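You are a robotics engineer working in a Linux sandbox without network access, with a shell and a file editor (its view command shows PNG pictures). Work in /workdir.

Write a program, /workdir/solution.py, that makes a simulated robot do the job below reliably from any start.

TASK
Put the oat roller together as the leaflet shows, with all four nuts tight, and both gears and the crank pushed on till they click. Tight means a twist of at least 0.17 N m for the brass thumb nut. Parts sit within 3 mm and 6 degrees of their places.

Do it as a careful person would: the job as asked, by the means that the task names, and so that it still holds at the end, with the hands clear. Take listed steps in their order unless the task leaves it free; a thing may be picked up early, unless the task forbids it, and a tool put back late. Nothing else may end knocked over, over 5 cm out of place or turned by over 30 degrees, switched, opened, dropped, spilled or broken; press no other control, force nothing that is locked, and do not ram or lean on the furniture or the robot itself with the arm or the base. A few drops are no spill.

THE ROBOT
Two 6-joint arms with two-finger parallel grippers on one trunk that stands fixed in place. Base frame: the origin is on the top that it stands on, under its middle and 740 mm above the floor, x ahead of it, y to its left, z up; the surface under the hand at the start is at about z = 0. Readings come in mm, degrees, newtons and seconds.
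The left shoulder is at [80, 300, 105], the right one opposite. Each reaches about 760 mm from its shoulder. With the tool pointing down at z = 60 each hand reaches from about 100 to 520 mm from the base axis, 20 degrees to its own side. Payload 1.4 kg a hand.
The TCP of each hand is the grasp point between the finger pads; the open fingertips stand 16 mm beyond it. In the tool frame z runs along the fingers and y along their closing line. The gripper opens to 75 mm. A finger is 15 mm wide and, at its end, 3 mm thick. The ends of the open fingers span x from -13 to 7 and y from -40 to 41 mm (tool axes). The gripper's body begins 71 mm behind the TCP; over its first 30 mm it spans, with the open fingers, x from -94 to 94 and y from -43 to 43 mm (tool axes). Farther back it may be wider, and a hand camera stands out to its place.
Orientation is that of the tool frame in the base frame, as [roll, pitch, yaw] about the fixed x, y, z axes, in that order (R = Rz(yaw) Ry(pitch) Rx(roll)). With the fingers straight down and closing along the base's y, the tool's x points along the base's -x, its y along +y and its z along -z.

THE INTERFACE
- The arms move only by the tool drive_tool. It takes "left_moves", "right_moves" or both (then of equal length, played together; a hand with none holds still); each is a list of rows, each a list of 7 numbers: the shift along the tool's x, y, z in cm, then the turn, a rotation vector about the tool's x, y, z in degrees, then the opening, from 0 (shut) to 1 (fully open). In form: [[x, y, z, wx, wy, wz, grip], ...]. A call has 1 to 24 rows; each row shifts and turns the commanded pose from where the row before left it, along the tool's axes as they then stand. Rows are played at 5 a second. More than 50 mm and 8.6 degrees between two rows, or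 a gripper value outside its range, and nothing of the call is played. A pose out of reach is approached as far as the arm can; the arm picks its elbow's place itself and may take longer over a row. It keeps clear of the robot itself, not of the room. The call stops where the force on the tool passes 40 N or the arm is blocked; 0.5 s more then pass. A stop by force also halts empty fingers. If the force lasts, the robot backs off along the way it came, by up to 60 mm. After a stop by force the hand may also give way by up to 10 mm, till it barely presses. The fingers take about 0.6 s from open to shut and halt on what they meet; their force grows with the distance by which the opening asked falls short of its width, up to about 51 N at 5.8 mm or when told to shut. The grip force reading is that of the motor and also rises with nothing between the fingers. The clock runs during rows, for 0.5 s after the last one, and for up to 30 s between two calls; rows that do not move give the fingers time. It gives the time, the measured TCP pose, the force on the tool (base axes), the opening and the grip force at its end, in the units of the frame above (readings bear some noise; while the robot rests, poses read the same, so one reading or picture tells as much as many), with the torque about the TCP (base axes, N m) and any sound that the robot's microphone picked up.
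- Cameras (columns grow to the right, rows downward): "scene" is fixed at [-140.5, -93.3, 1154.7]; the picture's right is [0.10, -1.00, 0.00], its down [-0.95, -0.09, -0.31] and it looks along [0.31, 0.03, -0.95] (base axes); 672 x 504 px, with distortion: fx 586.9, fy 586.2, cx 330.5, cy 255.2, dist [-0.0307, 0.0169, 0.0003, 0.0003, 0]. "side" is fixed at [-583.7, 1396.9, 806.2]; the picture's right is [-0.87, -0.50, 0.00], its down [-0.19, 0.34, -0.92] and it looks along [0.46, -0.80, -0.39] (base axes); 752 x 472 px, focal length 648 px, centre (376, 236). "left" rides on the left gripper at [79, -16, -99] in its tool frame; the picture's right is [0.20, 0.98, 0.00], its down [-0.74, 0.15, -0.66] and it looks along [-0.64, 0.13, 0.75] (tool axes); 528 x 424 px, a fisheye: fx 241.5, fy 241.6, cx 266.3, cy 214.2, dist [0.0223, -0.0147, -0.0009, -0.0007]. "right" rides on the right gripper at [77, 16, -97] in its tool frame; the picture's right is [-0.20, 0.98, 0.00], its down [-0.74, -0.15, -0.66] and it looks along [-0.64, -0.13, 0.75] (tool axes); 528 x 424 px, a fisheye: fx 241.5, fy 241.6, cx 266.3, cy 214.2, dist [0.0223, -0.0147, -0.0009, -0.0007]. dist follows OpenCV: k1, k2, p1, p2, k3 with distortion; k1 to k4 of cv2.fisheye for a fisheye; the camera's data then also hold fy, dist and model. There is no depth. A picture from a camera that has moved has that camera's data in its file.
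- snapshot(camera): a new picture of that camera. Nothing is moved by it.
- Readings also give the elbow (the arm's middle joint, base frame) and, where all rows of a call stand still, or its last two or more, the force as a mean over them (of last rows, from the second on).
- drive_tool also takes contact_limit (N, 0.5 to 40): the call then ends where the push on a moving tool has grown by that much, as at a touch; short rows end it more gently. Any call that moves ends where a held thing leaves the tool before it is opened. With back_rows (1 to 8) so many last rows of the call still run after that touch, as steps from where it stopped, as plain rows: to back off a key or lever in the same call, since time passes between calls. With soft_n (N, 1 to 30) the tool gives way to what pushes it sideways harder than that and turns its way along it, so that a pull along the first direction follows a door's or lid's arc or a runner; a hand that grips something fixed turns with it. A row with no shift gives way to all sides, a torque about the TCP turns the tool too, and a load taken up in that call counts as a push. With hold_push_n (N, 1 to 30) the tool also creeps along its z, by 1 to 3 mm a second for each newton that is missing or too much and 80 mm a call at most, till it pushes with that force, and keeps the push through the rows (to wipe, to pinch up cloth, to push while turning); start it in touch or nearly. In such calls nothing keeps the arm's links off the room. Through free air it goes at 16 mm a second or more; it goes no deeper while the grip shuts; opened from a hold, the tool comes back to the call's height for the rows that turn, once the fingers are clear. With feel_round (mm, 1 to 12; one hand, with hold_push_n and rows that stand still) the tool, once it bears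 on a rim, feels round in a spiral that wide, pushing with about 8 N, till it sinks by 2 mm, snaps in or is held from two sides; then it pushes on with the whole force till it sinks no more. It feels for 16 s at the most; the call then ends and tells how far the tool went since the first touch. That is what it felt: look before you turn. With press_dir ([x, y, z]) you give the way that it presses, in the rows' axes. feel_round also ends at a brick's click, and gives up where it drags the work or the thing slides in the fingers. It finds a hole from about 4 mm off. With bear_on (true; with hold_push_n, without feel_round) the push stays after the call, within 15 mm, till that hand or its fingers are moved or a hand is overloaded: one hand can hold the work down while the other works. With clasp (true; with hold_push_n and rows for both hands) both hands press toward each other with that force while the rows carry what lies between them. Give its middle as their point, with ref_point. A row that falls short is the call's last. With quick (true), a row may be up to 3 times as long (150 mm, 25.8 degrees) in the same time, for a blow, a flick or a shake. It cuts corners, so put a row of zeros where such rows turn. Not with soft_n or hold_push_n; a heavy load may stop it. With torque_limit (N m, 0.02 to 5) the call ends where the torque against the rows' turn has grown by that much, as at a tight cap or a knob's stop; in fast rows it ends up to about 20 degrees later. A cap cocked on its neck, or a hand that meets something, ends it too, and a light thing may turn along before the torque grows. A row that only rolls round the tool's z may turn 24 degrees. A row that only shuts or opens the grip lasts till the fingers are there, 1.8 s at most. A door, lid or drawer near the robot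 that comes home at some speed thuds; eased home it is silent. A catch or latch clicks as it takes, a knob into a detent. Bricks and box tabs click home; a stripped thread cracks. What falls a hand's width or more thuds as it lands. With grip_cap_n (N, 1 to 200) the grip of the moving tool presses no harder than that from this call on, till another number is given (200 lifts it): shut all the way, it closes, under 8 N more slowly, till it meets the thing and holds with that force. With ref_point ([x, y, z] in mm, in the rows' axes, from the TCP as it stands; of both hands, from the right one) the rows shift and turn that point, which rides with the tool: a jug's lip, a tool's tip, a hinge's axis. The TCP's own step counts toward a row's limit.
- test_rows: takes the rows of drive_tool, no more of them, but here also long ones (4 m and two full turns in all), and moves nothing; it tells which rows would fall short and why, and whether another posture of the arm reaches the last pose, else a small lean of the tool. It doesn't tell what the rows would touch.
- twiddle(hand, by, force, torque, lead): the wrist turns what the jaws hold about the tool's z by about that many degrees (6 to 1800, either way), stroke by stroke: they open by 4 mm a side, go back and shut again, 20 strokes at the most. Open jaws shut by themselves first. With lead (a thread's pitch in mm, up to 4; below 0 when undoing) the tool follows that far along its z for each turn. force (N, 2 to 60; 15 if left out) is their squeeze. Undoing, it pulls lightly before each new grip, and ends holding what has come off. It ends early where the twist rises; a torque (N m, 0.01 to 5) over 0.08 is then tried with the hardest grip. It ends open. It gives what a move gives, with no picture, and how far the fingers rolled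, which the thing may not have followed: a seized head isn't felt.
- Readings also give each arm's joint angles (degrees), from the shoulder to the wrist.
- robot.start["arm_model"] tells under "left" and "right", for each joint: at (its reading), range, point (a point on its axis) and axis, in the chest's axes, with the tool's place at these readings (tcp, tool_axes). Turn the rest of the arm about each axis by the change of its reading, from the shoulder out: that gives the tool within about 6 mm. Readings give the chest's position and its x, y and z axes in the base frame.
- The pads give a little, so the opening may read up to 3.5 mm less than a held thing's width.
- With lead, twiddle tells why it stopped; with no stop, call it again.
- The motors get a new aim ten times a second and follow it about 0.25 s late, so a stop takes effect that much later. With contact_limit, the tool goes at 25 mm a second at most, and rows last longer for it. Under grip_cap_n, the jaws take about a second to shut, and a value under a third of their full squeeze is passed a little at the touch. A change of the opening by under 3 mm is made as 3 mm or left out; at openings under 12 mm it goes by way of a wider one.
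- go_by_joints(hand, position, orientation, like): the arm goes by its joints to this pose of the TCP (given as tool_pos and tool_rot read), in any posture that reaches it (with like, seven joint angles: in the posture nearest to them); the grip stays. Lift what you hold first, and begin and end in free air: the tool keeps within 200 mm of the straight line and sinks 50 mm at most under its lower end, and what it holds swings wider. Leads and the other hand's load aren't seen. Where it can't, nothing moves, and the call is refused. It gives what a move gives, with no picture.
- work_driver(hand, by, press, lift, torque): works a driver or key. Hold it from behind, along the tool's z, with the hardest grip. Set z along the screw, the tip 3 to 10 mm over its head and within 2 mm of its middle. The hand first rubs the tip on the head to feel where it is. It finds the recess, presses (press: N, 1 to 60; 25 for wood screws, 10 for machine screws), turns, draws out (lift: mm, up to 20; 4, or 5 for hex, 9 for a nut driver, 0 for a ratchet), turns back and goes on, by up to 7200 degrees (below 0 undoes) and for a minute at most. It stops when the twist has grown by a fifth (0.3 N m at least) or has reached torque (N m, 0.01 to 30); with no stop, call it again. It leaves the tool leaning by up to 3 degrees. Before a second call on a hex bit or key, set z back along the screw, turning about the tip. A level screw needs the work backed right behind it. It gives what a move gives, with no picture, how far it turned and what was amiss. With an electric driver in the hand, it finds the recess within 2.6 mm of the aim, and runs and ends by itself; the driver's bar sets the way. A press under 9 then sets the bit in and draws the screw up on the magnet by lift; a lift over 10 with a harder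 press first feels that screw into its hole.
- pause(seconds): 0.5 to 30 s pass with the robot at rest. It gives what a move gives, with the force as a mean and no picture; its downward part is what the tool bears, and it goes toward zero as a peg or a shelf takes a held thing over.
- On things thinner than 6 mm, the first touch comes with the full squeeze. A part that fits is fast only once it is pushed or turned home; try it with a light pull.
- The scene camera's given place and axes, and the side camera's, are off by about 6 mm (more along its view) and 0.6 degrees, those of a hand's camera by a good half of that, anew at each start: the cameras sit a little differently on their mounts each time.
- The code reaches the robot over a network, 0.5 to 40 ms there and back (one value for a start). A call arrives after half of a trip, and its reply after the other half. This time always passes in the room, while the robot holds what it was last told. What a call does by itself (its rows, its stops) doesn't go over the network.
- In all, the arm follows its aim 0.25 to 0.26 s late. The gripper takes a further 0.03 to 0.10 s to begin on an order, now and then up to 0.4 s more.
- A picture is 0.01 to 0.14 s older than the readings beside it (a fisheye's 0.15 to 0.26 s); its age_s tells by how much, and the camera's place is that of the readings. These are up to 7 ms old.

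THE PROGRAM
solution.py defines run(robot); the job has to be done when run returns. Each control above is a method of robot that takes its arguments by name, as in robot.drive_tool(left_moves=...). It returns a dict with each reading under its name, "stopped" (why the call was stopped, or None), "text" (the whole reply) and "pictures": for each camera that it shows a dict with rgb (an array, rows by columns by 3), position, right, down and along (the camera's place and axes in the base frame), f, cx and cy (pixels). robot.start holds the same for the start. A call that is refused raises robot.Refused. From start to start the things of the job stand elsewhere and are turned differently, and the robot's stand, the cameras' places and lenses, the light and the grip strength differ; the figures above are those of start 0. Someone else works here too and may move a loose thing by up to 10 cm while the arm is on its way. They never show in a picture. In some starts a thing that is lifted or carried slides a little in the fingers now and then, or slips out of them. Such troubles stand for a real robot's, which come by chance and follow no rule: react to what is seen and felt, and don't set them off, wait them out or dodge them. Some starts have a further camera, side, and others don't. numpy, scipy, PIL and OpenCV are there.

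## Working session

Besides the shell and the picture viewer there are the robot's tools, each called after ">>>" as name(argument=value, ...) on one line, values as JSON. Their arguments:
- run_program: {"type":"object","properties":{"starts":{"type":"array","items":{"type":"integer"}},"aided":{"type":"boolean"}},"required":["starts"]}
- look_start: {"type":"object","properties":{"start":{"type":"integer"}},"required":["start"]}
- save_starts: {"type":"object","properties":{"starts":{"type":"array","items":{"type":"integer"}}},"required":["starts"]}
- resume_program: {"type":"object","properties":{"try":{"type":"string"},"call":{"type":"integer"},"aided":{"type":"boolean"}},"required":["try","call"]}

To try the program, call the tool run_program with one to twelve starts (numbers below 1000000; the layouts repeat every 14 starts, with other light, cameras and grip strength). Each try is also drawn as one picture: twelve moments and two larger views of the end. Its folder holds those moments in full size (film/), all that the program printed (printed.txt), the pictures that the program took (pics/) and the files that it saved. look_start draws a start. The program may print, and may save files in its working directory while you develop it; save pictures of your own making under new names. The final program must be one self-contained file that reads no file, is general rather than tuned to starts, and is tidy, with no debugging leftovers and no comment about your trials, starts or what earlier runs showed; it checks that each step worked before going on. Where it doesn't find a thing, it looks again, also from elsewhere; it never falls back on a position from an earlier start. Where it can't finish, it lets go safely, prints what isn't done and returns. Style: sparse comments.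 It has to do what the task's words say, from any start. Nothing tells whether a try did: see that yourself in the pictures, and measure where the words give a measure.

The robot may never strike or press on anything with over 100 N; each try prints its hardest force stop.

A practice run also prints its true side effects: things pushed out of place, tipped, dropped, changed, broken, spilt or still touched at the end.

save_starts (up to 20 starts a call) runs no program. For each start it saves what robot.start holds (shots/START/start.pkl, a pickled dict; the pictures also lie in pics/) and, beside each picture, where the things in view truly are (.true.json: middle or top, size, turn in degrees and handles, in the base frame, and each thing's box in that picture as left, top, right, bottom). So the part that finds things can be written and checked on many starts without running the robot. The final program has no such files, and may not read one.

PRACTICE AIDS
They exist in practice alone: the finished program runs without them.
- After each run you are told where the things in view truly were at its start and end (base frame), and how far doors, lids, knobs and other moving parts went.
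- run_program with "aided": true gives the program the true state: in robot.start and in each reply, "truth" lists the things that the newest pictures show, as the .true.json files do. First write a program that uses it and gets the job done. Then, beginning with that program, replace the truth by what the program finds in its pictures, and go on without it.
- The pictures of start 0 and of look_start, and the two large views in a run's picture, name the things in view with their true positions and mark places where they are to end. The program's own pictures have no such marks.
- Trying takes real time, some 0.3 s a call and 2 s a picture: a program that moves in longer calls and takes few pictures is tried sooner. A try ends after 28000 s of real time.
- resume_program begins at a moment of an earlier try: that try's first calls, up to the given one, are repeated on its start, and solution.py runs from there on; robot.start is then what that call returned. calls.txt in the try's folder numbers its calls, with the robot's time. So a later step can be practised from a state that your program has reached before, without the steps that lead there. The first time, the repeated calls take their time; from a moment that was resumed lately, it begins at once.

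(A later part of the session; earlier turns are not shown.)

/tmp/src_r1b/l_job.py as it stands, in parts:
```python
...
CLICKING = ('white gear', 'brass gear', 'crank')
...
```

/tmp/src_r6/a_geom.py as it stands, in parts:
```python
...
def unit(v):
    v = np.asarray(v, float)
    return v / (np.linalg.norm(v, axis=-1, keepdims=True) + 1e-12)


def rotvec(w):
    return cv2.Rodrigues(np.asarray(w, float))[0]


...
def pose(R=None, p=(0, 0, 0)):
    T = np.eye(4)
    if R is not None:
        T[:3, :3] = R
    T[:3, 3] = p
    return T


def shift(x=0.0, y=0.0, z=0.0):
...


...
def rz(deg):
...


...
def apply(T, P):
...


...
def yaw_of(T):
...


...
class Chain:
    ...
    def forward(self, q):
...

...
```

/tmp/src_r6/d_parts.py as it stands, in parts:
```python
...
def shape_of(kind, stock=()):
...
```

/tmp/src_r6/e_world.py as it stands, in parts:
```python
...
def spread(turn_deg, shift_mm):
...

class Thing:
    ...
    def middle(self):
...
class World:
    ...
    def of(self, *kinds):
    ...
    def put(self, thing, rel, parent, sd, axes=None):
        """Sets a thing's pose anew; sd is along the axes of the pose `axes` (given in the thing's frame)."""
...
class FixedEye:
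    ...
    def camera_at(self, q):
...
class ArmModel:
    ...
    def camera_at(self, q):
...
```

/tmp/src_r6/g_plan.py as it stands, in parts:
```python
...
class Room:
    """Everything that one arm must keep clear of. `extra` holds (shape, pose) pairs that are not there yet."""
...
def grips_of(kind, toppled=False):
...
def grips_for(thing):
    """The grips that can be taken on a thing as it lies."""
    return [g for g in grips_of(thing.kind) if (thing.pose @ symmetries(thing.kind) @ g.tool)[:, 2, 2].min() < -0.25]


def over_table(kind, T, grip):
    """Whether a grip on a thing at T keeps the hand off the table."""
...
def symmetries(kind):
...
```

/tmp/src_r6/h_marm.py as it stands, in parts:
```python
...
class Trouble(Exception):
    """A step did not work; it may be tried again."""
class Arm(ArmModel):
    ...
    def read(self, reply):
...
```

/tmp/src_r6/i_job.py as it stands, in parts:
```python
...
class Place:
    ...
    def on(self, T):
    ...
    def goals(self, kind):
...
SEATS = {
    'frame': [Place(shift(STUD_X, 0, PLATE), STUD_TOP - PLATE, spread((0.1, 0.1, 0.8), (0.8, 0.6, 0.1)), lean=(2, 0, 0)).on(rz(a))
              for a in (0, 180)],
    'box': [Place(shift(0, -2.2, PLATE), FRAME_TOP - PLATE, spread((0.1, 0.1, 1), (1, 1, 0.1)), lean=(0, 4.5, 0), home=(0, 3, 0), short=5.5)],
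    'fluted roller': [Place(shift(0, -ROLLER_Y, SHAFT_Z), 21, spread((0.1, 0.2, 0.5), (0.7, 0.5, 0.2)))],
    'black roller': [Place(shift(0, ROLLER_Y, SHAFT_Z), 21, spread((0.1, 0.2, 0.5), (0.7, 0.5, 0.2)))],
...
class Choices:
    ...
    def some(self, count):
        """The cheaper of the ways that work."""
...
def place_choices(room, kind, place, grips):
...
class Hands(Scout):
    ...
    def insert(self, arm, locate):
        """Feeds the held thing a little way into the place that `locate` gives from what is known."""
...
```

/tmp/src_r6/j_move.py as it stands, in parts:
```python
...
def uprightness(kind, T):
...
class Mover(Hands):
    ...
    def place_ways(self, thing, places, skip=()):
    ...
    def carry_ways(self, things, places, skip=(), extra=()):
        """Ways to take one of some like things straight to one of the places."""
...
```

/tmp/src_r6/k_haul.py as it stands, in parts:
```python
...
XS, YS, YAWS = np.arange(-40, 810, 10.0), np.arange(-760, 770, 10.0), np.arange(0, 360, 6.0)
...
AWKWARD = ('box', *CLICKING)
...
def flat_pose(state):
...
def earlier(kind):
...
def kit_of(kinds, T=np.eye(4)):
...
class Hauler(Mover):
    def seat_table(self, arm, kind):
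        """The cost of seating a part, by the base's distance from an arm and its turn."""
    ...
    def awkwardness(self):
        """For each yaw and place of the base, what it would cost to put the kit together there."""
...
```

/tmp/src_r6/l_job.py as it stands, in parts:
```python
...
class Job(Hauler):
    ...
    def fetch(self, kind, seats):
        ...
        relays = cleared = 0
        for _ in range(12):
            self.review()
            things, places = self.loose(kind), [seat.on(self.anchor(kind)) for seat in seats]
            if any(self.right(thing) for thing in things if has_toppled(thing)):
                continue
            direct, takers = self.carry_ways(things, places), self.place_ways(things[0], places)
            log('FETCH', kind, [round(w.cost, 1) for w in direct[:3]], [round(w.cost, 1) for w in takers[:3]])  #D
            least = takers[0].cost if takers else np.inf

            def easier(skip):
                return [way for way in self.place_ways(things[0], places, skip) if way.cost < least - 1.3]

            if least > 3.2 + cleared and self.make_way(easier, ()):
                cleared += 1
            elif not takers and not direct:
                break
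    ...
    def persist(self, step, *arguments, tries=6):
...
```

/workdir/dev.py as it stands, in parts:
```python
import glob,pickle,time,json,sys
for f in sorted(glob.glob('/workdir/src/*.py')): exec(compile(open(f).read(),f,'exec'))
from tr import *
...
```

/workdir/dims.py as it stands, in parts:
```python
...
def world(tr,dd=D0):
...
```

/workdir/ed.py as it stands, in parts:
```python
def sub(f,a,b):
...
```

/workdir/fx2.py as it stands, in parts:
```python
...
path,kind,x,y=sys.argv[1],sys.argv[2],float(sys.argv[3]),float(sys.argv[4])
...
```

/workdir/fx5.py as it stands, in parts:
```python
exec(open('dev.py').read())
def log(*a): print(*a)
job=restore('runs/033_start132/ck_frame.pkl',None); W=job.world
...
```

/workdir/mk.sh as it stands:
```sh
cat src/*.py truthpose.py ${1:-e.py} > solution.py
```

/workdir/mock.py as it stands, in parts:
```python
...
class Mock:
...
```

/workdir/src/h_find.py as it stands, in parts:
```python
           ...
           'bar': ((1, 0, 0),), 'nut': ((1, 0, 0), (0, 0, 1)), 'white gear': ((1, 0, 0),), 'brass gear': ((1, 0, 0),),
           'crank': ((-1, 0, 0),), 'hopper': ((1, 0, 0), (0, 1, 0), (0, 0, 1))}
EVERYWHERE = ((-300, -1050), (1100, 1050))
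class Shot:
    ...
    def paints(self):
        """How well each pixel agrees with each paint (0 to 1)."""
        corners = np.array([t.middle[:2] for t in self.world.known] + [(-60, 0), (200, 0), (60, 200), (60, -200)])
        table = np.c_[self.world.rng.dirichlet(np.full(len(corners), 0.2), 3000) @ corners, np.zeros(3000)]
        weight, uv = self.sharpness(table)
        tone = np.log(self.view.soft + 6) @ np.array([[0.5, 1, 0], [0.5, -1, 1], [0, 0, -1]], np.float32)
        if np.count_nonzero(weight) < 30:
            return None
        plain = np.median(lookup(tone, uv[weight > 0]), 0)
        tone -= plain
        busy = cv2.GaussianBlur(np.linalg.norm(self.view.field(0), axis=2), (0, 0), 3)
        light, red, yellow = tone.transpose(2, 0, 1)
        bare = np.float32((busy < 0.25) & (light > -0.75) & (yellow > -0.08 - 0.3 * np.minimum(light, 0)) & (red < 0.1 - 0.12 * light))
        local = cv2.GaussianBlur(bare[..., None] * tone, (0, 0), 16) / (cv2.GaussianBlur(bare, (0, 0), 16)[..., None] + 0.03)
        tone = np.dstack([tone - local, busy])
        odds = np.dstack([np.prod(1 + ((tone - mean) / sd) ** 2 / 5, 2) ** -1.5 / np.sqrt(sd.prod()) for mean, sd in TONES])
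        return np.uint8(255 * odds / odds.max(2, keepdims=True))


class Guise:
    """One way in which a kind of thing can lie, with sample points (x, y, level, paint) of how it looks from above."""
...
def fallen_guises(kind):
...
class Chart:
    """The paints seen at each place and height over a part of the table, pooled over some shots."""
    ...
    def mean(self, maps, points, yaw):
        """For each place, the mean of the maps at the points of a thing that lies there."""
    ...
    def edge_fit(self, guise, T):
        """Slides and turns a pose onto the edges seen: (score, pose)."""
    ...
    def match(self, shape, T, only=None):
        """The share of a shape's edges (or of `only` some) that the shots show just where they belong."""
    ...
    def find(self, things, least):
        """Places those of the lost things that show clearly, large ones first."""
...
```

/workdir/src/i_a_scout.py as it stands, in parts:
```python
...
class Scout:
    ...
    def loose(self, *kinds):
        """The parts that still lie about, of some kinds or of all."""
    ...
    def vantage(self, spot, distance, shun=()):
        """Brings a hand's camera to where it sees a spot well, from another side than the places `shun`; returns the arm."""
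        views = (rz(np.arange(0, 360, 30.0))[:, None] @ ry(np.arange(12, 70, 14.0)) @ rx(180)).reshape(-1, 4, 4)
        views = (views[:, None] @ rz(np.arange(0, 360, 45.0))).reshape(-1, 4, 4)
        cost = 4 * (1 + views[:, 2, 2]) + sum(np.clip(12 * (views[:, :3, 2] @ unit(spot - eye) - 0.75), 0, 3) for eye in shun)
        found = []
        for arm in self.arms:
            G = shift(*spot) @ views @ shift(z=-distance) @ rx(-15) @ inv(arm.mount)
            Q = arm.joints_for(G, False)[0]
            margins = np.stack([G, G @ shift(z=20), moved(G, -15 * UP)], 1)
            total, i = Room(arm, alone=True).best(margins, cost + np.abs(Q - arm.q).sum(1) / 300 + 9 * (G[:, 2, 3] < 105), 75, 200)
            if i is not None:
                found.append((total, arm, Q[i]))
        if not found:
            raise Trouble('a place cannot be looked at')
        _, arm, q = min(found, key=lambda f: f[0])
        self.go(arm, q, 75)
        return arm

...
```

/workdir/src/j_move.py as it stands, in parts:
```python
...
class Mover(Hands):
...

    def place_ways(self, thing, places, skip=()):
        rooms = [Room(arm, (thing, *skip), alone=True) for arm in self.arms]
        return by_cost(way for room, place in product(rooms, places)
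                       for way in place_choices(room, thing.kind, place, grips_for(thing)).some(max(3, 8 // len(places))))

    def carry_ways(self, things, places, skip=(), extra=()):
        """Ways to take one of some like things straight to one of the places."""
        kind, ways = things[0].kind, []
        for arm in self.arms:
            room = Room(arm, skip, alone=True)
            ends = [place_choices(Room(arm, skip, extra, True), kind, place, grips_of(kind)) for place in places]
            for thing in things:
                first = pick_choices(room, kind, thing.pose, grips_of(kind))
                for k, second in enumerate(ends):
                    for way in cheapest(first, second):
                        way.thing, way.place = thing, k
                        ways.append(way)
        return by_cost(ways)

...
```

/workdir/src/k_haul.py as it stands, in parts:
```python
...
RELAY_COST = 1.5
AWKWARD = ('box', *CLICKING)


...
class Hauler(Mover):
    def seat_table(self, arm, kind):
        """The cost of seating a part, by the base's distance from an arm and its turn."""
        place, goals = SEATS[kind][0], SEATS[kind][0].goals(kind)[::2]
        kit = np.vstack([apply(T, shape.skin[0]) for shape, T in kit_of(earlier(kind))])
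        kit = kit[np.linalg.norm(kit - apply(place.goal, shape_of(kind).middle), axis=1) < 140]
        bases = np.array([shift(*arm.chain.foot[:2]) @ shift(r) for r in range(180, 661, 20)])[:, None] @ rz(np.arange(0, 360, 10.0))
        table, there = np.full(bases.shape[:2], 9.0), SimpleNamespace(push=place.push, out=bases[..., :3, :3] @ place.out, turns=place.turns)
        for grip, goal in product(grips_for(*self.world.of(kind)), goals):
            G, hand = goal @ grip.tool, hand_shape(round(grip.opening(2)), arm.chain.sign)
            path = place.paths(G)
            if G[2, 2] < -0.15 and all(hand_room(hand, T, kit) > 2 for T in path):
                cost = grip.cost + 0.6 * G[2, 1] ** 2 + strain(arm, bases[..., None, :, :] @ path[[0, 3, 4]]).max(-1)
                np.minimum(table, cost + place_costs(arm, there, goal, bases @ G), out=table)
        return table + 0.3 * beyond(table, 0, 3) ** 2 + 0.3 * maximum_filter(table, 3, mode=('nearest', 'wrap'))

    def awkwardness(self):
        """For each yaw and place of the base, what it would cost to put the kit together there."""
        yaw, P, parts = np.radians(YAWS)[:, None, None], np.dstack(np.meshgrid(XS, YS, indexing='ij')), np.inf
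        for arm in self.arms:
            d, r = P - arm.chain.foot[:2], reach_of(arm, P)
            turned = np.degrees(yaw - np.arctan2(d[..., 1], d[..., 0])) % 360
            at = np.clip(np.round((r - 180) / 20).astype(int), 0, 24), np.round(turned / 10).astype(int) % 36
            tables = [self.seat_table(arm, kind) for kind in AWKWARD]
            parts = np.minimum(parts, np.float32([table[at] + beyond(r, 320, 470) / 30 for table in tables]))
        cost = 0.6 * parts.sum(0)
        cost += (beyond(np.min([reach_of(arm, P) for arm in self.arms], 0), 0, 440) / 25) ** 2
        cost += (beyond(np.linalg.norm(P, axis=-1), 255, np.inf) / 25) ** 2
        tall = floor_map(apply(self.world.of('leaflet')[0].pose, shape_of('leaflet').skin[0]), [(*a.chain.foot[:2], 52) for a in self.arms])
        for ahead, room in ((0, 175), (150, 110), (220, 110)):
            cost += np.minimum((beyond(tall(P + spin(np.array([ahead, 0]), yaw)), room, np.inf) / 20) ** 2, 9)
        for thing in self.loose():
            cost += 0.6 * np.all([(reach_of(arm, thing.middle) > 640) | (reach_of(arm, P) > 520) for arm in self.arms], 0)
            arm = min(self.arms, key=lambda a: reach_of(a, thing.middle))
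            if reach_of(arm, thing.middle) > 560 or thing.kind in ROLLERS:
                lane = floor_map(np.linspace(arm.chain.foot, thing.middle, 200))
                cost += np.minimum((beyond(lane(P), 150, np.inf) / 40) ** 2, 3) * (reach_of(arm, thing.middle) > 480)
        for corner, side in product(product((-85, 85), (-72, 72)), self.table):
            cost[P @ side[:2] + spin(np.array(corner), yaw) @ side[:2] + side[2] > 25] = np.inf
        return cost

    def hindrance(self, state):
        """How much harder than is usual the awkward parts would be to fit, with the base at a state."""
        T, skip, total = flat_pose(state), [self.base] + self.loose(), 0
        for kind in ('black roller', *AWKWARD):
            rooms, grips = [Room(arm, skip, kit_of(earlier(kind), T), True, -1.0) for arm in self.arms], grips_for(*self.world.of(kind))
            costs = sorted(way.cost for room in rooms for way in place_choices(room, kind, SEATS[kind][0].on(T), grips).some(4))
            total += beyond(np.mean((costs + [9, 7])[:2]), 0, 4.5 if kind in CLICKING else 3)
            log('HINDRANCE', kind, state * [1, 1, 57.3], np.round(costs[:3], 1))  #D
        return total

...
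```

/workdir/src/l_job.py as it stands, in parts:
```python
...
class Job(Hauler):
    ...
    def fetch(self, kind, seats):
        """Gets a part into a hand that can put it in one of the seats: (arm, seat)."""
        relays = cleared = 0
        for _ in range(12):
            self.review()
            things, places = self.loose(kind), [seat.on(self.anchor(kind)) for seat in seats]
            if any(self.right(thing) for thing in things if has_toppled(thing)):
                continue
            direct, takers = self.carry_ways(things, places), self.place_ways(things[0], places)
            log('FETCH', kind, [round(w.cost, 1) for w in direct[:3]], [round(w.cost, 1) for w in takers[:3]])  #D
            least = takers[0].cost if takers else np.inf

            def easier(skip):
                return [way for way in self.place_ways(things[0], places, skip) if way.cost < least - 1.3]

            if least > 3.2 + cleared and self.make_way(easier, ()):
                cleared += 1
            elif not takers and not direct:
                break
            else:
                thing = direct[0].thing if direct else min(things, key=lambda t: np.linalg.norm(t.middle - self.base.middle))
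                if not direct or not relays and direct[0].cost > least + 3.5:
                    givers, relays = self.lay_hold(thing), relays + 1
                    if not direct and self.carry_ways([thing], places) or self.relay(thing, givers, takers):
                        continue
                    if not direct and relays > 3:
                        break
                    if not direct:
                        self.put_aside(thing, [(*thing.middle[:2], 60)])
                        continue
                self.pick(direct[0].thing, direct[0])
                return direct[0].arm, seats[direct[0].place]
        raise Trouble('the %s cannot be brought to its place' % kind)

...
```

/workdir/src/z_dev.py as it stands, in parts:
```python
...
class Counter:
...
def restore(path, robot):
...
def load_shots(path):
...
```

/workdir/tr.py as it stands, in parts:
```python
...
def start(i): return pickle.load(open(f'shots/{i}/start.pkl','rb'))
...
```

```bash
cd /workdir; export OMP_NUM_THREADS=1 OPENBLAS_NUM_THREADS=1; cat > /tmp/p1.py <<'EOF'
import sys; sys.path.insert(0,'/workdir')
from ed import *
sub('i_a_scout.py',"""        if not found:
            raise Trouble('a place cannot be looked at')
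""","""        if not found and distance < 320:
            return self.vantage(spot, distance + 40, shun)
        if not found:
            raise Trouble('a place cannot be looked at')
""")
sub('h_find.py',"corners = np.array([t.middle[:2] for t in self.world.known] +","corners = np.array([t.middle[:2] for t in self.world.things if t.pose[:2, 3].any()] +")
sub('h_find.py',"'crank': ((-1, 0, 0),),","'crank': ((-1, 0, 0), (0.8, 0, 0.6)),")
sub('g_plan.py',"""    return [g for g in grips_of(thing.kind) if (thing.pose @ symmetries(thing.kind) @ g.tool)[:, 2, 2].min() < -0.25]
""","""    grips = [g for g in grips_of(thing.kind) if (thing.pose @ symmetries(thing.kind) @ g.tool)[:, 2, 2].min() < -0.25]
    return [g for g in grips if over_table(thing.kind, thing.pose, g)] or grips_of(thing.kind)
""")
sub('j_move.py',"""    def place_ways(self, thing, places, skip=()):
        rooms = [Room(arm, (thing, *skip), alone=True) for arm in self.arms]""","""    def place_ways(self, thing, places, slack, skip=()):
        rooms = [Room(arm, (thing, *skip), (), True, slack) for arm in self.arms]""")
sub('j_move.py',"def carry_ways(self, things, places, skip=(), extra=()):","def carry_ways(self, things, places, slack):")
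sub('j_move.py',"""            room = Room(arm, skip, alone=True)
            ends = [place_choices(Room(arm, skip, extra, True), kind, place, grips_of(kind)) for place in places]""","""            room, tight = (Room(arm, alone=True, slack=s) for s in (0, slack))
            ends = [place_choices(tight, kind, place, grips_of(kind)) for place in places]""")
sub('l_job.py',"""            direct, takers = self.carry_ways(things, places), self.place_ways(things[0], places)
""","""            for slack in (0, 1, 2)[min(relays // 2, 2):]:
                takers = self.place_ways(things[0], places, slack)
                if takers:
                    break
            direct = self.carry_ways(things, places, slack)
""")
sub('l_job.py',"self.place_ways(things[0], places, skip) if","self.place_ways(things[0], places, slack, skip) if")
sub('l_job.py',"self.carry_ways([thing], places) or","self.carry_ways([thing], places, slack) or")
sub('l_job.py',"if not direct and relays > 3:","if not direct and relays > 4:")
sub('l_job.py',"log('FETCH', kind,","log('FETCH', kind, slack,")
sub('k_haul.py',"AWKWARD = ('box', *CLICKING)\n","AWKWARD = [(kind, seat) for kind in ('frame', 'box', *CLICKING) for seat in SEATS[kind]]\n")
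sub('k_haul.py',"def seat_table(self, arm, kind):","def seat_table(self, arm, kind, place):")
sub('k_haul.py',"""        place, goals = SEATS[kind][0], SEATS[kind][0].goals(kind)[::2]
""","")
sub('k_haul.py',"product(grips_for(*self.world.of(kind)), goals):","product(grips_for(self.world.of(kind)[0]), place.goals(kind)[::2]):")
sub('k_haul.py',"tables = [self.seat_table(arm, kind) for kind in AWKWARD]","tables = [self.seat_table(arm, *seat) for seat in AWKWARD]")
sub('k_haul.py',"        cost = 0.6 * parts.sum(0)\n","        cost = np.tensordot([0.3 if kind == 'frame' else 0.6 for kind, _ in AWKWARD], parts, 1)\n")
sub('k_haul.py',"for kind in ('black roller', *AWKWARD):","for kind, seat in [('black roller', *SEATS['black roller']), *AWKWARD]:")
sub('k_haul.py',"grips_for(*self.world.of(kind))\n","grips_for(self.world.of(kind)[0])\n")
sub('k_haul.py',"kind, SEATS[kind][0].on(T), grips)","kind, seat.on(T), grips)")
EOF
python3 /tmp/p1.py; grep -n "carry_ways\|place_ways" src/*.py | cut -c1-170; cat dev.py fd.py
cat > fx6.py <<'EOF'
exec(open('dev.py').read())
def log(*a): pass
# which seats are hard, over the places that awkwardness likes
job=restore(sys.argv[1],None); W=job.world; t0=time.time()
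A=job.awkwardness(); print('awk',time.time()-t0,A.min(),flush=True)
rng=np.random.default_rng(int(sys.argv[2]))
cells=np.argwhere(A<A.min()+4.0); print(len(cells))
skip=[job.base]+job.loose()
for c in cells[rng.permutation(len(cells))[:int(sys.argv[3])]]:
    st=np.array([XS[c[1]],YS[c[2]],np.radians(YAWS[c[0]])]); T=flat_pose(st); out=[]; t0=time.time()
    for kind in SEATS:
        rooms=[Room(arm,skip,kit_of(earlier(kind),T),True,-1.0) for arm in job.arms]; grips=grips_for(W.of(kind)[0])
        for seat in SEATS[kind]:
            costs=sorted(way.cost for room in rooms for way in place_choices(room,kind,seat.on(T),grips).some(2))
            out.append('%s %.1f'%(kind[:3],np.mean((costs+[9,7])[:2])))
    print(st[:2],YAWS[c[0]],'%.1f'%A[tuple(c)],' '.join(out),'%.0fs'%(time.time()-t0),flush=True)
EOF
(timeout 170 python3 fx6.py runs/033_start132/ck_frame.pkl 0 22 > /tmp/f6a.txt 2>&1 &) ; for s in 14 22; do timeout 80 python3 fx2.py runs/034_start127/shots_$s.pkl bar 304 498 2>&1 | cut -c1-260 | tail -8; done; sleep 45; cat /tmp/f6a.txt
```

```text
src/j_move.py:63:    def place_ways(self, thing, places, slack, skip=()):
src/j_move.py:68:    def carry_ways(self, things, places, slack):
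src/l_job.py:39:                takers = self.place_ways(things[0], places, slack)
src/l_job.py:42:            direct = self.carry_ways(things, places, slack)
src/l_job.py:47:                return [way for way in self.place_ways(things[0], places, slack, skip) if way.cost < least - 1.3]
src/l_job.py:57:                    if not direct and self.carry_ways([thing], places, slack) or self.relay(thing, givers, takers):
import glob,pickle,time,json,sys
for f in sorted(glob.glob('/workdir/src/*.py')): exec(compile(open(f).read(),f,'exec'))
from tr import *
np.set_printoptions(suppress=True,linewidth=200,precision=2,legacy='1.25')
exec(open('/workdir/truthpose.py').read())
def T_of(o,s): return pose(Rotation.from_euler('xyz',o[s+'_tool_rot'],degrees=True).as_matrix(),o[s+'_tool_pos'])
def tile(ims,n):
    ims=list(ims)
    while len(ims)%n: ims.append(ims[0]*0)
    return np.vstack([np.hstack(ims[i:i+n]) for i in range(0,len(ims),n)])
def gam(im,g=0.7): return (255*(im/255.)**g).astype(np.uint8)
# offline test of the finder on the saved surveys
exec(open('sv.py').read().split("def calibrated")[0])
ArmModel.grip=75
def errs(kind,T,TR):
    best=(999,999)
    for k,G in TR:
        if k==kind:
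            sh=shape_of(k); d=np.linalg.norm(apply(T,sh.middle)-apply(G,sh.middle)); a=gap(T,G)[1]
            if k in ROUND: a=0
            if k in('bar','lid','hopper'): a=min(a,180-a)
            best=min(best,(d,a))
    return best
def survey(n,verbose=True):
    S=pickle.load(open('runs/021_start%d/shots.pkl'%n,'rb')); W=World(); arms=[ArmModel(W,s) for s in('left','right')]; eye=FixedEye(W,S[0]['pic']); TR=layout_truth(n); shots=[]; L=[]
    Chart.tried=lambda s,k,c,e,m,T:L.append((k,c,e,*errs(k,T,TR),m,*T[:2,3],yaw_of(T)))
    def shoot(s):
        for a,q,o in zip(arms,s['q'],s['opening']): a.q,a.opening=q,o
        e=eye if s['cam']=='scene' else arms[s['cam']=='right']; shots.append(Shot(W,e,s['pic'])); return e
    def report(tag):
        print(n,tag,'%.0fs'%(time.time()-t0),' '.join('%s:%s'%(t.kind[:3],'--' if t.lost else '%d,%d,%d'%(*t.pose[:2,3],yaw_of(t.pose)) if t.kind=='leaflet' else '%.0f/%.0f'%errs(t.kind,t.pose,TR)) for t in W.things),'SURE',*['%s %.2f'%(t.kind[:3],t.sure) for t in W.of(*TWO_WAYS)],flush=True)
    t0=time.time(); shoot(S[0]); shoot(S[1]); Chart(W,shots,EVERYWHERE).find(W.things,0.9); report('scene'); L1=L[:]; L.clear()
    for s in S[2:]:
        if s['cam']=='scene': continue
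        e=shoot(s)
        for _ in range(1 if e.settled else 2):
            e.forget_play(0); tr=W.observe(e,shots[-1].view,None,True); e.looks+=sum(t.quality>0.5 for t in tr)>2
    for t in W.things: t.lost=True
    t0=time.time(); Chart(W,shots,EVERYWHERE).find(W.things,0.66); report('all  ')
    return W,shots,L1,L
if __name__=='__main__':
    out={}
    for n in map(int,sys.argv[1:]):
        W,shots,L1,L=survey(n); out[n]=(L1,L,[(t.kind,t.pose,t.lost) for t in W.things]); pickle.dump(out[n],open('/tmp/fd%d.pkl'%n,'wb'))
bar [  0.62   0.34   0.85 591.3  209.31  10.5   48.66   0.     0.     1.  ]
bar [  0.67   0.42   0.92 303.95 502.15  10.5    7.22   0.     0.     1.  ]
bar [  0.61   0.31   0.86 590.42 209.81  10.5   47.96   0.     0.     1.  ]
bar [   0.5     0.23    0.26  267.57 -633.17   10.5   148.68    0.      0.      1.  ]
bar [   0.42    0.29    0.32  614.28 -291.99   10.5   127.57    0.      0.      1.  ]
bar [   0.5     0.26    0.27  548.32 -356.55   10.5   150.4     0.      0.      1.  ]
bar [   0.47    0.25    0.29  504.16 -392.06   10.5   147.07    0.      0.      1.  ]
near truth colour 0.67 score 126 best 126 [-0. -0. -1.]
bar [  0.63   0.42   0.86 590.83 209.18  10.5   48.19   0.     0.     1.  ]
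bar [  0.68   0.43   0.9  303.94 501.94  10.5    7.35   0.     0.     1.  ]
bar [   0.48    0.29    0.24  268.45 -643.43   10.5   136.36    0.      0.      1.  ]
bar [   0.46    0.24    0.3   505.85 -392.05   10.5   148.28    0.      0.      1.  ]
bar [   0.47    0.23    0.28  650.29 -251.63   10.5   151.34    0.      0.      1.  ]
bar [   0.44    0.28    0.31  429.28 -469.82   10.5   149.85    0.      0.      1.  ]
bar [   0.5     0.09    0.    427.82 -464.24   10.5   165.61    0.      0.      1.  ]
near truth colour 0.675 score 125 best 134 [-0. -0. -1.]
awk 6.5424230098724365 7.951735031604766
1912
Traceback (most recent call last):
  File "/workdir/fx6.py", line 12, in <module>
    rooms=[Room(arm,skip,kit_of(earlier(kind),T),True,-1.0) for arm in job.arms]; grips=grips_for(W.of(kind)[0])
                                                                                        ~~~~~~~~~^^^^^^^^^^^^^^^
  File "/workdir/src/g_plan.py", line 280, in grips_for
    grips = [g for g in grips_of(thing.kind) if (thing.pose @ symmetries(thing.kind) @ g.tool)[:, 2, 2].min() < -0.25]
                        ~~~~~~~~^^^^^^^^^^^^
  File "/workdir/src/g_plan.py", line 245, in grips_of
    out += grips((x, 0, 0), Y, 31, leans, depth, cost + abs(x) / 30)
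           ~~~~~^^^^^^^^^^^^^^^^^^^^^^^^^^^^^^^^^^^^^^^^^^^^^^^^^^^^
TypeError: 'list' object is not callable
```

```bash
cd /workdir; export OMP_NUM_THREADS=1 OPENBLAS_NUM_THREADS=1; sed -i 's/; grips=grips_for/; gs=grips_for/; s/seat.on(T),grips)/seat.on(T),gs)/' fx6.py
(timeout 200 python3 fx6.py runs/033_start132/ck_frame.pkl 0 22 > /tmp/f6a.txt 2>&1 &) 
cat > fx7.py <<'EOF'
exec(open('dev.py').read())
def log(*a): print(*a)
job=restore('runs/033_start137/ck_box.pkl',None); W=job.world
job.go=lambda arm,q,g:print('go',arm.side,np.round(q),np.round(arm.camera_at(q)[:3,3]))
b=W.of('box')[0]; W.put(b,SEATS['box'][0].goal,job.base,spread(1,1)); print(b.middle)
t0=time.time(); job.vantage(b.middle,170); print(time.time()-t0)
for g in fallen_guises('crank'): print(np.round(-g.rest[2,:3],2), uprightness('crank',g.rest), len([x for x in grips_of('crank',True) if over_table('crank',g.rest,x)]))
job,shots=load_shots('runs/035_start125/shots_841.pkl'); W=job.world; c=W.of('crank')[0]; print(c.lost,c.dropped)
L=[]
Chart.tried=lambda s,k,c,e,m,T:L.append((k,c,e,m,*apply(T,shape_of(k).middle),yaw_of(T),*T[2,:3]))
job.find([c],shots,EVERYWHERE); print(c.lost,c.middle,c.pose[2,:3])
for l in sorted(L,key=lambda l:-l[3])[:6]: print(np.round(l[1:],2))
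EOF
sed -i 's/^def log(\*a): print(\*a)$/def log(*a): print(*a)\ndef dump_shots(*a): pass/' fx7.py; timeout 100 python3 fx7.py 2>&1 | cut -c1-200; timeout 100 python3 mr.py 3 crank | grep == ;  cat /tmp/f6a.txt
```

```text
[ 399.59 -145.12   39.67]
go left [ 59.  31.  72.  49.  95. -79.] [399. -14. 197.]
1.1862132549285889
[-0.98 -0.   -0.22] 1.3230251284375339e-17 56
[ 0.8  -0.    0.61] -3.7103131949093445e-17 23
True True
find crank [141.  90.] 139 1.00
False [171.54  64.02  12.45] [-0.8  -0.   -0.61]
[  0.64   0.36   0.55 171.54  64.02  12.45 139.71  -0.8   -0.    -0.61]
[  0.47   0.3    0.4  169.07  69.89  26.12 -34.06   0.98  -0.     0.22]
[  0.32   0.24   0.33  33.38 -13.01  10.86 132.85   0.    -1.     0.  ]
[  0.26   0.21   0.27  40.1   -3.22  10.86 155.45  -0.    -1.     0.  ]
[  0.5    0.13   0.26 176.81  77.64  10.86  39.27  -0.    -1.     0.  ]
[   0.36    0.21    0.26  813.05  128.49   10.86 -131.63    0.     -1.      0.  ]
== crank [-0.98 -0.   -0.22] [402. 120.] 30 59 12 OK 1 2
== crank [ 0.8  -0.    0.61] [141.  32.] 33 59 2 OK 1 1
awk 6.999070644378662 7.951735031604766
1912
[290. -20.] 210.0 9.4 fra 0.8 fra 0.8 box 1.3 flu 0.5 bla 1.9 bar 0.8 bar 0.8 nut 0.8 nut 0.9 nut 0.8 nut 0.9 whi 3.5 bra 6.5 cra 4.5 hop 0.7 lid 0.8 7s
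[ 370. -100.] 198.0 10.6 fra 1.0 fra 1.2 box 1.3 flu 0.5 bla 2.0 bar 0.9 bar 0.8 nut 1.0 nut 1.0 nut 0.9 nut 0.9 whi 3.2 bra 2.4 cra 4.3 hop 0.7 lid 0.8 5s
```

```bash
cd /workdir; export OMP_NUM_THREADS=1 OPENBLAS_NUM_THREADS=1; cat > fx8.py <<'EOF'
exec(open('dev.py').read())
def log(*a): print(*a)
def dump_shots(*a): pass
sh=shape_of('crank')
for n in (821,841):
  job,shots=load_shots('runs/035_start125/shots_%d.pkl'%n); W=job.world; c=W.of('crank')[0]
  ch=Chart(W,[s for s in shots if s.eye.settled],((70,-40),(270,160)))
  g=fallen_guises('crank')[1]
  T0_=shift(171.5,64)@rz(139.7)@g.rest
  for roll in (-24,-16,-8,0,8,16,24):
    R=g.rest@pose(rotvec(np.radians(roll)*unit(np.array([42,0,-55.])))); 
    gg=Guise('crank',R); T=shift(171.5,64)@rz(139.7)@gg.rest
    best=max((ch.match(sh,t),e) for e,t in [ch.edge_fit(gg,T) for _ in range(3)])
    print(n,roll,np.round(best,2),np.round(apply(gg.rest,sh.centre)[2],2))
EOF
timeout 100 python3 fx8.py; grep -n "crank" src/d_parts.py; cat /tmp/f6a.txt
```

```text
821 -24 [0.33 0.22] 20.93
821 -16 [0.36 0.29] 20.98
821 -8 [0.43 0.32] 21.06
821 0 [0.55 0.39] 21.03
821 8 [0.64 0.42] 21.06
821 16 [0.49 0.37] 20.99
821 24 [0.42 0.36] 20.94
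841 -24 [0.31 0.22] 20.93
841 -16 [0.38 0.24] 20.98
841 -8 [0.43 0.32] 21.06
841 0 [0.56 0.37] 21.03
841 8 [0.65 0.39] 21.06
841 16 [0.51 0.39] 20.99
841 24 [0.43 0.35] 20.94
53:    elif kind == 'crank':
85:ROUND, CLICKING = ('nut', *GEARS), (*GEARS, 'crank')
87:         'box': 1, 'crank': 1, 'bar': 2, 'white gear': 1, 'brass gear': 1, 'nut': 4}
89:          'box': 0.6, 'crank': 0.6}
awk 6.999070644378662 7.951735031604766
1912
[290. -20.] 210.0 9.4 fra 0.8 fra 0.8 box 1.3 flu 0.5 bla 1.9 bar 0.8 bar 0.8 nut 0.8 nut 0.9 nut 0.8 nut 0.9 whi 3.5 bra 6.5 cra 4.5 hop 0.7 lid 0.8 7s
[ 370. -100.] 198.0 10.6 fra 1.0 fra 1.2 box 1.3 flu 0.5 bla 2.0 bar 0.9 bar 0.8 nut 1.0 nut 1.0 nut 0.9 nut 0.9 whi 3.2 bra 2.4 cra 4.3 hop 0.7 lid 0.8 5s
[390. -20.] 186.0 11.0 fra 1.0 fra 1.2 box 1.4 flu 0.5 bla 1.8 bar 0.9 bar 0.8 nut 1.0 nut 1.0 nut 0.9 nut 0.9 whi 1.5 bra 1.8 cra 3.9 hop 0.9 lid 0.8 3s
[340. -90.] 174.0 11.3 fra 1.0 fra 1.2 box 1.4 flu 0.5 bla 2.0 bar 0.9 bar 0.8 nut 1.0 nut 0.9 nut 0.9 nut 0.8 whi 2.0 bra 2.7 cra 5.4 hop 1.0 lid 0.8 3s
[310.  40.] 228.0 10.5 fra 0.8 fra 0.8 box 1.3 flu 0.6 bla 2.1 bar 0.8 bar 0.7 nut 0.8 nut 0.9 nut 0.8 nut 0.9 whi 2.9 bra 2.8 cra 3.5 hop 0.7 lid 0.7 4s
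[370. -20.] 216.0 9.6 fra 0.8 fra 0.8 box 1.3 flu 0.6 bla 2.2 bar 0.9 bar 0.7 nut 1.0 nut 1.0 nut 0.9 nut 0.9 whi 3.1 bra 2.8 cra 3.5 hop 0.7 lid 0.8 4s
[340.  20.] 228.0 11.4 fra 0.8 fra 0.8 box 1.3 flu 0.6 bla 2.2 bar 0.9 bar 0.7 nut 0.8 nut 1.0 nut 0.8 nut 1.0 whi 2.5 bra 3.3 cra 3.6 hop 0.7 lid 0.8 4s
```

```bash
cd /workdir; export OMP_NUM_THREADS=1 OPENBLAS_NUM_THREADS=1; pkill -f fx6.py; cat /tmp/f6a.txt | tail -n +10; python3 - <<'EOF'
import sys; sys.path.insert(0,'/workdir')
from ed import *
sub('h_find.py',"'crank': ((-1, 0, 0), (0.8, 0, 0.6)),","'crank': ((-1, 0, 0), (4, 0, 3), (4, 1, 3), (4, -1, 3)),")
exec(open('dev.py').read())
for g in fallen_guises('crank'): print(np.round(-g.rest[2,:3],2), len(g.edge), len(g.inner), len([x for x in grips_of('crank',True) if over_table('crank',g.rest,x)]))
EOF
mkdir -p /tmp/mock; sh mall.sh 5 5 6 11 1 13 10
```

```text
[290. -10.] 204.0 10.2 fra 0.8 fra 0.8 box 1.3 flu 0.5 bla 1.9 bar 0.8 bar 0.8 nut 0.8 nut 0.9 nut 0.8 nut 0.8 whi 3.1 bra 2.2 cra 4.1 hop 0.8 lid 0.8 5s
[330. -40.] 156.0 10.3 fra 0.8 fra 0.9 box 0.9 flu 0.5 bla 2.1 bar 0.8 bar 0.8 nut 1.0 nut 0.9 nut 0.9 nut 0.9 whi 1.8 bra 6.9 cra 4.7 hop 0.8 lid 0.8 4s
[350. -30.] 222.0 9.4 fra 0.8 fra 0.8 box 1.3 flu 0.6 bla 2.2 bar 0.9 bar 0.7 nut 0.9 nut 1.0 nut 0.9 nut 0.9 whi 3.1 bra 4.0 cra 3.6 hop 0.7 lid 0.8 4s
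[-0.98 -0.   -0.22] 12 59 56
[ 0.8  -0.    0.61] 2 59 23
[0.78 0.19 0.59] 6 59 24
[ 0.78 -0.19  0.59] 6 59 26
5: hauls 3 relays 3 draws 0 troubles 0 DONE pics 165 rows 3797 calls 395 cpu 75
6: hauls 4 relays 10 draws 5 troubles 0 DONE pics 227 rows 4650 calls 513 cpu 118
11: hauls 4 relays 7 draws 4 troubles 1 DONE pics 207 rows 4361 calls 471 cpu 134
1: hauls 1 relays 2 draws 0 troubles 0 DONE pics 151 rows 3473 calls 358 cpu 78
13: hauls 4 relays 4 draws 4 troubles 0 DONE pics 188 rows 4051 calls 441 cpu 82
10: hauls 4 relays 7 draws 5 troubles 0 DONE pics 209 rows 4388 calls 482 cpu 84
```

```bash
cd /workdir; grep -n -B42 -A6 "TROUBLE" runs/033_start122/log.txt | grep -v "  look" | cut -c1-230 | head -90
```

```text
229-260 956 RELAY black roller [ 628. -339.   25.] 8 11 [178.  22.]
230-260 956 PICK black roller right [ 623. -336.   25.] tool z [ 0.45 -0.2  -0.87] x [-0.8   0.35 -0.49] centre [0. 0. 0.] cost 0.3 0.95 6
233-267 975 settle [ 0.25 -0.36 -0.75]
234-268 978 closed 30.2 for 31 rel [-0.1 -0.1  0.   0.1 -0.2  0.8]
236-270 983 in hand [-0.1  0.1 -0.5 -0.5  0.1  0.7] 0.7264700560937106 F [-7.03  0.09 -5.22] [ 0.01  0.   -0.02]
237-270 983 CARRY black roller 0.9 tool z [-0.47  0.17 -0.87]
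239-273 1003 in hand [-0.2  0.  -0.6 -0.4  0.1  0.6] 0.7353336701602883 F [ 0.73  1.29 -3.7 ] [-0.09 -0.05 -0.01]
241-279 1019   scene bas89 lid90 hop84 fra73 fra61 cra78 flu81 bla-- box86 cra81 bar77 bar90 whi98 bra93 nut89 nut77 nut85 nut--
242-279 1026 FETCH black roller [2.5, 3.1] [1.8, 1.9, 1.9]
243-279 1026 PICK black roller right [178.  22.  15.] tool z [ 0.24 -0.09 -0.97] x [-0.91  0.33 -0.26] centre [8. 0. 0.] cost 0.34 2.5 6
246-286 1048 settle [ 0.48 -0.14 -0.06]
247-287 1050 closed 30.1 for 31 rel [-0.2  0.2 -0.1 -0.5  0.   0.2]
249-289 1053 in hand [-0.  -0.4 -0.2 -0.5  0.1  0.3] 0.6572983910417096 F [ 0.42  0.24 -5.14] [0.01 0.02 0.01]
250-289 1053 CARRY black roller 1.5 tool z [-0.09  0.94 -0.33]
252-291 1064 in hand [-0.1  0.1 -0.7 -0.5  0.3  0.3] 0.6257781082554932 F [-3.7   0.6  -4.15] [-0.04  0.01  0.  ]
254-293 1068 in hand [-0.1  0.1 -0.5 -0.6  0.3  0.5] 0.6047182545172517 F [ 0.45 -0.28 -3.41] [-0.02 -0.01  0.  ]
255-298 1081 settle [-0.18 -0.12  0.63]
256-299 1085 bite [0. 0.] left 17.8 of 21 F [ 0.43 -1.03  1.79] [-0.11  0.07  0.  ] off [ -0.5   0.   -0.8   0.6 -17.1   5.1] None
257-300 1090    ! ["stopped in row 5 (right hand): the force on the tool changed by as much as was asked; the commanded pose now lies on the row's line, as far along as the tool got"]
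258-300 1090 slide 0 F [-2.2 -3.4  0.1] [-0.02  0.12  0.07] off [ -3.3   0.3  -1.9   0.9 -16.3   4. ] stopped in row 5 (right hand): the force on the tool changed by as much as was asked; the commanded pose now lies on the row's l
259-302 1099    ! ["stopped in row 7 (right hand): the force on the tool changed by as much as was asked; the commanded pose now lies on the row's line, as far along as the tool got"]
260-302 1099 slide 1 F [ 3.  -2.2 -0.8] [ 0.    0.12 -0.02] off [ -4.2   0.1  -1.2   1.1 -16.7   4.1] stopped in row 7 (right hand): the force on the tool changed by as much as was asked; the commanded pose now lies on the row's l
261-304 1109    ! ["stopped in row 7 (right hand): the force on the tool changed by as much as was asked; the commanded pose now lies on the row's line, as far along as the tool got"]
263-305 1111 in hand [-0.1 -1.3 -0.3 -0.1  0.3  0.4] 0.6274258837141095 F [ 4.9 -1.1  1.2] [-0.05  0.11 -0.02]
264-305 1111 slide 2 F [ 4.9 -1.1  1.2] [-0.05  0.11 -0.02] off [ -4.   -1.1  -1.8   0.4 -16.9   4.3] stopped in row 7 (right hand): the force on the tool changed by as much as was asked; the commanded pose now lies on the row's l
265-307 1122 slide 3 F [ 3.29 -5.29  9.85] [-0.09  0.3   0.14] off [ -4.1   0.   -0.9   2.1 -14.8   3.8] None
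266-309 1133 slide 4 F [ 2.37 -4.65  9.35] [-0.1   0.32  0.14] off [ -3.8  -0.1  -1.3   1.3 -14.8   3.8] None
268-312 1146 in hand [-0.1 -2.  -0.5 -0.2  0.3  0.7] 0.6810257112404258 F [ 3.17 -6.3   9.82] [-0.11  0.25  0.16]
269-312 1146 slide 5 F [ 3.17 -6.3   9.82] [-0.11  0.25  0.16] off [ -4.1  -0.5  -1.    1.3 -16.6   4.3] None
270-314 1157 slide 6 F [ 1.15 -3.35  9.43] [-0.12  0.29  0.06] off [ -4.6  -0.3  -1.3   1.5 -16.1   4.8] None
271:314 1157 TROUBLE Trouble('the black roller sticks on its way in') 
273-316 1163 in hand [-0.1 -1.8 -0.3 -0.   0.2  0.6] 0.6809278182582431 F [ 0.8  -1.81  0.82] [0.03 0.16 0.08]
274-316 1163 CARRY black roller 0.7 tool z [ 0.27 -0.1  -0.96]
275-317 1175    ! ['stopped in row 22 (right hand): the force on the tool passed its limit at 59 N (the readings are from after the stop); the commanded pose is now the measured one']
276-317 1175 RECOVERY FAILED
277:317 1175 TROUBLE Trouble('the black roller sticks on its way in') 
279-318 1176 in hand [ -0.  -10.1   0.1   0.9   0.2   4.1] 0.6194791112955306 F [-0.5 -1.7  6.1] [ 0.19 -0.03  0.06]
280-318 1176 CARRY black roller 1.8 tool z [ 0.4  -0.14 -0.91]
282-320 1181 in hand [-0.1 -9.9  0.1  1.1  0.2  4.1] 0.6436377468138198 F [-0.02 -0.38 -4.96] [0.03 0.03 0.04]
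```

```bash
cd /workdir; grep -B6 -A8 TROUBLE /tmp/mock/11.txt | cut -c1-220; for i in 5 6 11 1 13 10; do grep ROUTE /tmp/mock/$i.txt | tail -1 | cut -c1-150; grep -E "FETCH (white|brass|crank|frame)" /tmp/mock/$i.txt | cut -d' ' -f4- | tr '\n' ';'; echo; done; sh mk.sh; python3 -c "import ast;ast.parse(open('solution.py').read())"; cat e.py; rm -rf /tmp/src_r7; cp -r src /tmp/src_r7
```

```text
165 76.8 STEP OK fit ['fluted roller'] clock None
165 81.7 FETCH black roller 0 [3.9] [1.8, 1.9, 2.1]
165 81.7 PICK black roller right [ 480. -535.   26.] tool z [ 0.24 -0.19 -0.95] x [-0.26  0.93 -0.25] centre [-8.  0.  0.] cost 0.34 3.88 6
171 82.5 CARRY black roller 2.9 tool z [ 0.28  0.95 -0.17]
179 83.2 STEP OK fit ['black roller'] clock None
179 83.7 POISE right 2.927542754766752 [ 0.01  0.97 -0.25] [ 0.85 -0.52 -0.  ]
179 95.8 TROUBLE Trouble('no clear way for the right arm') 
Trying again: no clear way for the right arm
180 96.1 POISE right 3.0764316403090755 [-0.12  0.76 -0.63] [ 0.85 -0.52 -0.  ]
186 96.4 STEP OK close_up ['frame'] clock None
186 97.4 POISE left 1.279836541692697 [ 0.8  -0.57 -0.2 ] [-0.85  0.52  0.  ]
193 97.8 STEP OK close_up ['frame'] clock None
193 98.7 FETCH bar 0 [2.0, 2.0, 2.0] [0.8, 0.8, 0.8]
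193 98.7 PICK bar left [139.  52.   0.] tool z [-0.14 -0.45 -0.88] x [ 0.26  0.84 -0.47] centre [ 0.  0. 18.] cost 0.46 1.97 6
198 99.2 CARRY bar 0.3 tool z [ 0.4  -0.25 -0.88]
31 17.0 ROUTE 6.8 [] from [ 337.76    5.54 -153.29] to [ 337.76    5.54 -153.29] 6.8 6.7 []
frame 0 [2.0, 2.1] [0.7, 0.8, 0.9];frame 0 [] [0.8, 0.9, 1.0];frame 0 [1.6] [0.8, 0.9, 1.0];white gear 0 [3.6] [2.6, 2.9, 3.2];brass gear 0 [3.3, 3.8] [2.2, 2.4, 2.5];crank 0 [] [3.5, 3.7, 4.9];crank 0 [4.8] [3.5, 3.7, 4.9];
86 39.9 ROUTE 8.1 [] from [ 367.88  -52.23 -162.01] to [ 367.88  -52.23 -162.01] 8.1 8.0 []
frame 0 [2.0, 2.7, 4.1] [0.9, 0.9, 0.9];frame 0 [] [0.9, 1.0, 1.3];frame 0 [2.3] [0.9, 1.0, 1.3];white gear 0 [] [2.7, 3.1, 3.1];white gear 0 [3.5, 5.2] [2.7, 3.1, 3.1];brass gear 0 [3.9] [2.4, 2.4, 2.6];crank 0 [] [3.2, 3.9, 5.3];crank 0 [4.7] [3.2, 3.9, 5.3];
83 65.5 ROUTE 11.3 [] from [332.12 -94.05 148.56] to [332.12 -94.05 148.56] 11.3 10.9 []
frame 0 [3.3, 3.4] [0.8, 0.9, 0.9];frame 0 [] [0.9, 0.9, 1.1];frame 0 [2.0] [0.9, 0.9, 1.1];white gear 0 [] [1.7, 1.7, 2.0];white gear 0 [3.7] [1.7, 1.7, 2.0];brass gear 0 [4.1] [3.4, 3.6, 3.6];crank 0 [] [4.4, 4.8, 4.8];crank 0 [6.4, 7.6] [4.4, 4.8, 4.8];
11 14.8 ROUTE 8.3 [] from [ 329.48  111.28 -138.32] to [ 329.48  111.28 -138.32] 8.3 6.7 []
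frame 0 [1.5, 2.0] [0.7, 0.7, 0.9];frame 0 [] [0.7, 0.9, 1.0];frame 0 [3.7] [0.7, 0.9, 1.0];white gear 0 [3.1, 4.0] [2.4, 2.4, 3.0];brass gear 0 [3.1, 4.2] [1.9, 2.2, 2.2];crank 2 [] [];crank 0 [6.2] [3.2, 3.3, 3.7];
51 19.4 ROUTE 9.0 [] from [ 376.54   32.81 -175.81] to [ 376.54   32.81 -175.81] 9.0 8.5 []
frame 0 [1.7, 2.0, 2.3] [1.0, 1.0, 1.1];frame 0 [2.0, 2.3] [1.2, 1.2, 1.3];white gear 0 [2.3, 5.0] [1.4, 1.6, 1.7];brass gear 0 [2.8] [1.9, 1.9, 1.9];crank 0 [] [3.7, 4.3, 4.3];crank 0 [5.8] [3.7, 4.3, 4.3];
51 20.6 ROUTE 8.1 [] from [ 371.31  -48.74 -159.59] to [ 371.31  -48.74 -159.59] 8.1 7.9 []
frame 0 [3.3, 5.0] [0.9, 0.9, 0.9];frame 0 [] [0.9, 0.9, 1.0];frame 0 [3.0, 5.0] [0.9, 0.9, 1.0];white gear 0 [3.6] [2.7, 2.8, 3.6];brass gear 0 [3.5] [2.4, 2.5, 2.7];crank 0 [] [3.2, 3.5, 4.7];crank 0 [4.6] [3.2, 3.5, 4.7];
```

```bash
cd /workdir; export OMP_NUM_THREADS=1 OPENBLAS_NUM_THREADS=1; python3 - <<'EOF'
import sys; sys.path.insert(0,'/workdir')
from ed import *
sub('l_job.py',"least = takers[0].cost if takers else np.inf","least = takers[0].cost + slack if takers else np.inf")
sub('l_job.py',"self.place_ways(things[0], places, slack, skip) if","self.place_ways(things[0], places, 0, skip) if")
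EOF
cat > fx9.py <<'EOF'
src=open('mock.py').read().split("if __name__")[0]; exec(src)
for path,kinds in (('runs/033_start131/ck_brass.pkl',['brass gear','crank']),):
    robot=Counter(Mock(start(5))); job=restore(path,robot)
    for a in job.arms: robot.robot.T[a.side]=a.chain.forward(a.q)
    for k in kinds: job.persist(job.fit,k,tries=2)
EOF
timeout 200 python3 fx9.py 2>&1 | cut -c1-200 | tail -30; sh mk.sh; cat e.py | head; rm -rf /tmp/src_r7; cp -r src /tmp/src_r7
```

```text
579 1.4 FETCH brass gear 1 [6.7] [5.2]
579 1.5 PICK brass gear right [  91. -160.    0.] tool z [ 0.25 -0.07 -0.97] x [ 0.93 -0.25  0.26] centre [0.  0.  7.5] cost 0.07 6.66 6
585 2.0 CARRY brass gear 5.1 tool z [ 0.76  0.64 -0.13]
592 2.5 STEP OK fit ['brass gear'] clock None
592 3.2 FETCH crank 0 [] [3.4, 4.2, 4.2]
592 4.8 RELAY crank [ 170. -415.   11.] 8 3 [ 294. -415.]
592 4.8 PICK crank right [ 135. -393.   11.] tool z [ 0.  0. -1.] x [-0.27  0.96  0.  ] centre [ 40.  -0. -55.] cost 1.0 1.82 6
598 5.4 CARRY crank 0.8 tool z [ 0. -0. -1.]
603 6.1 FETCH crank 0 [5.1] [3.4, 4.2, 4.2]
603 6.3 PICK crank right [ 294. -415.   11.] tool z [ 0.35  0.36 -0.87] x [-0.61 -0.62 -0.5 ] centre [ 40.  -0. -55.] cost 1.3 5.13 6
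609 6.7 CARRY crank 2.1 tool z [-0.34  0.88 -0.33]
615 7.3 STEP OK fit ['crank'] clock None
```

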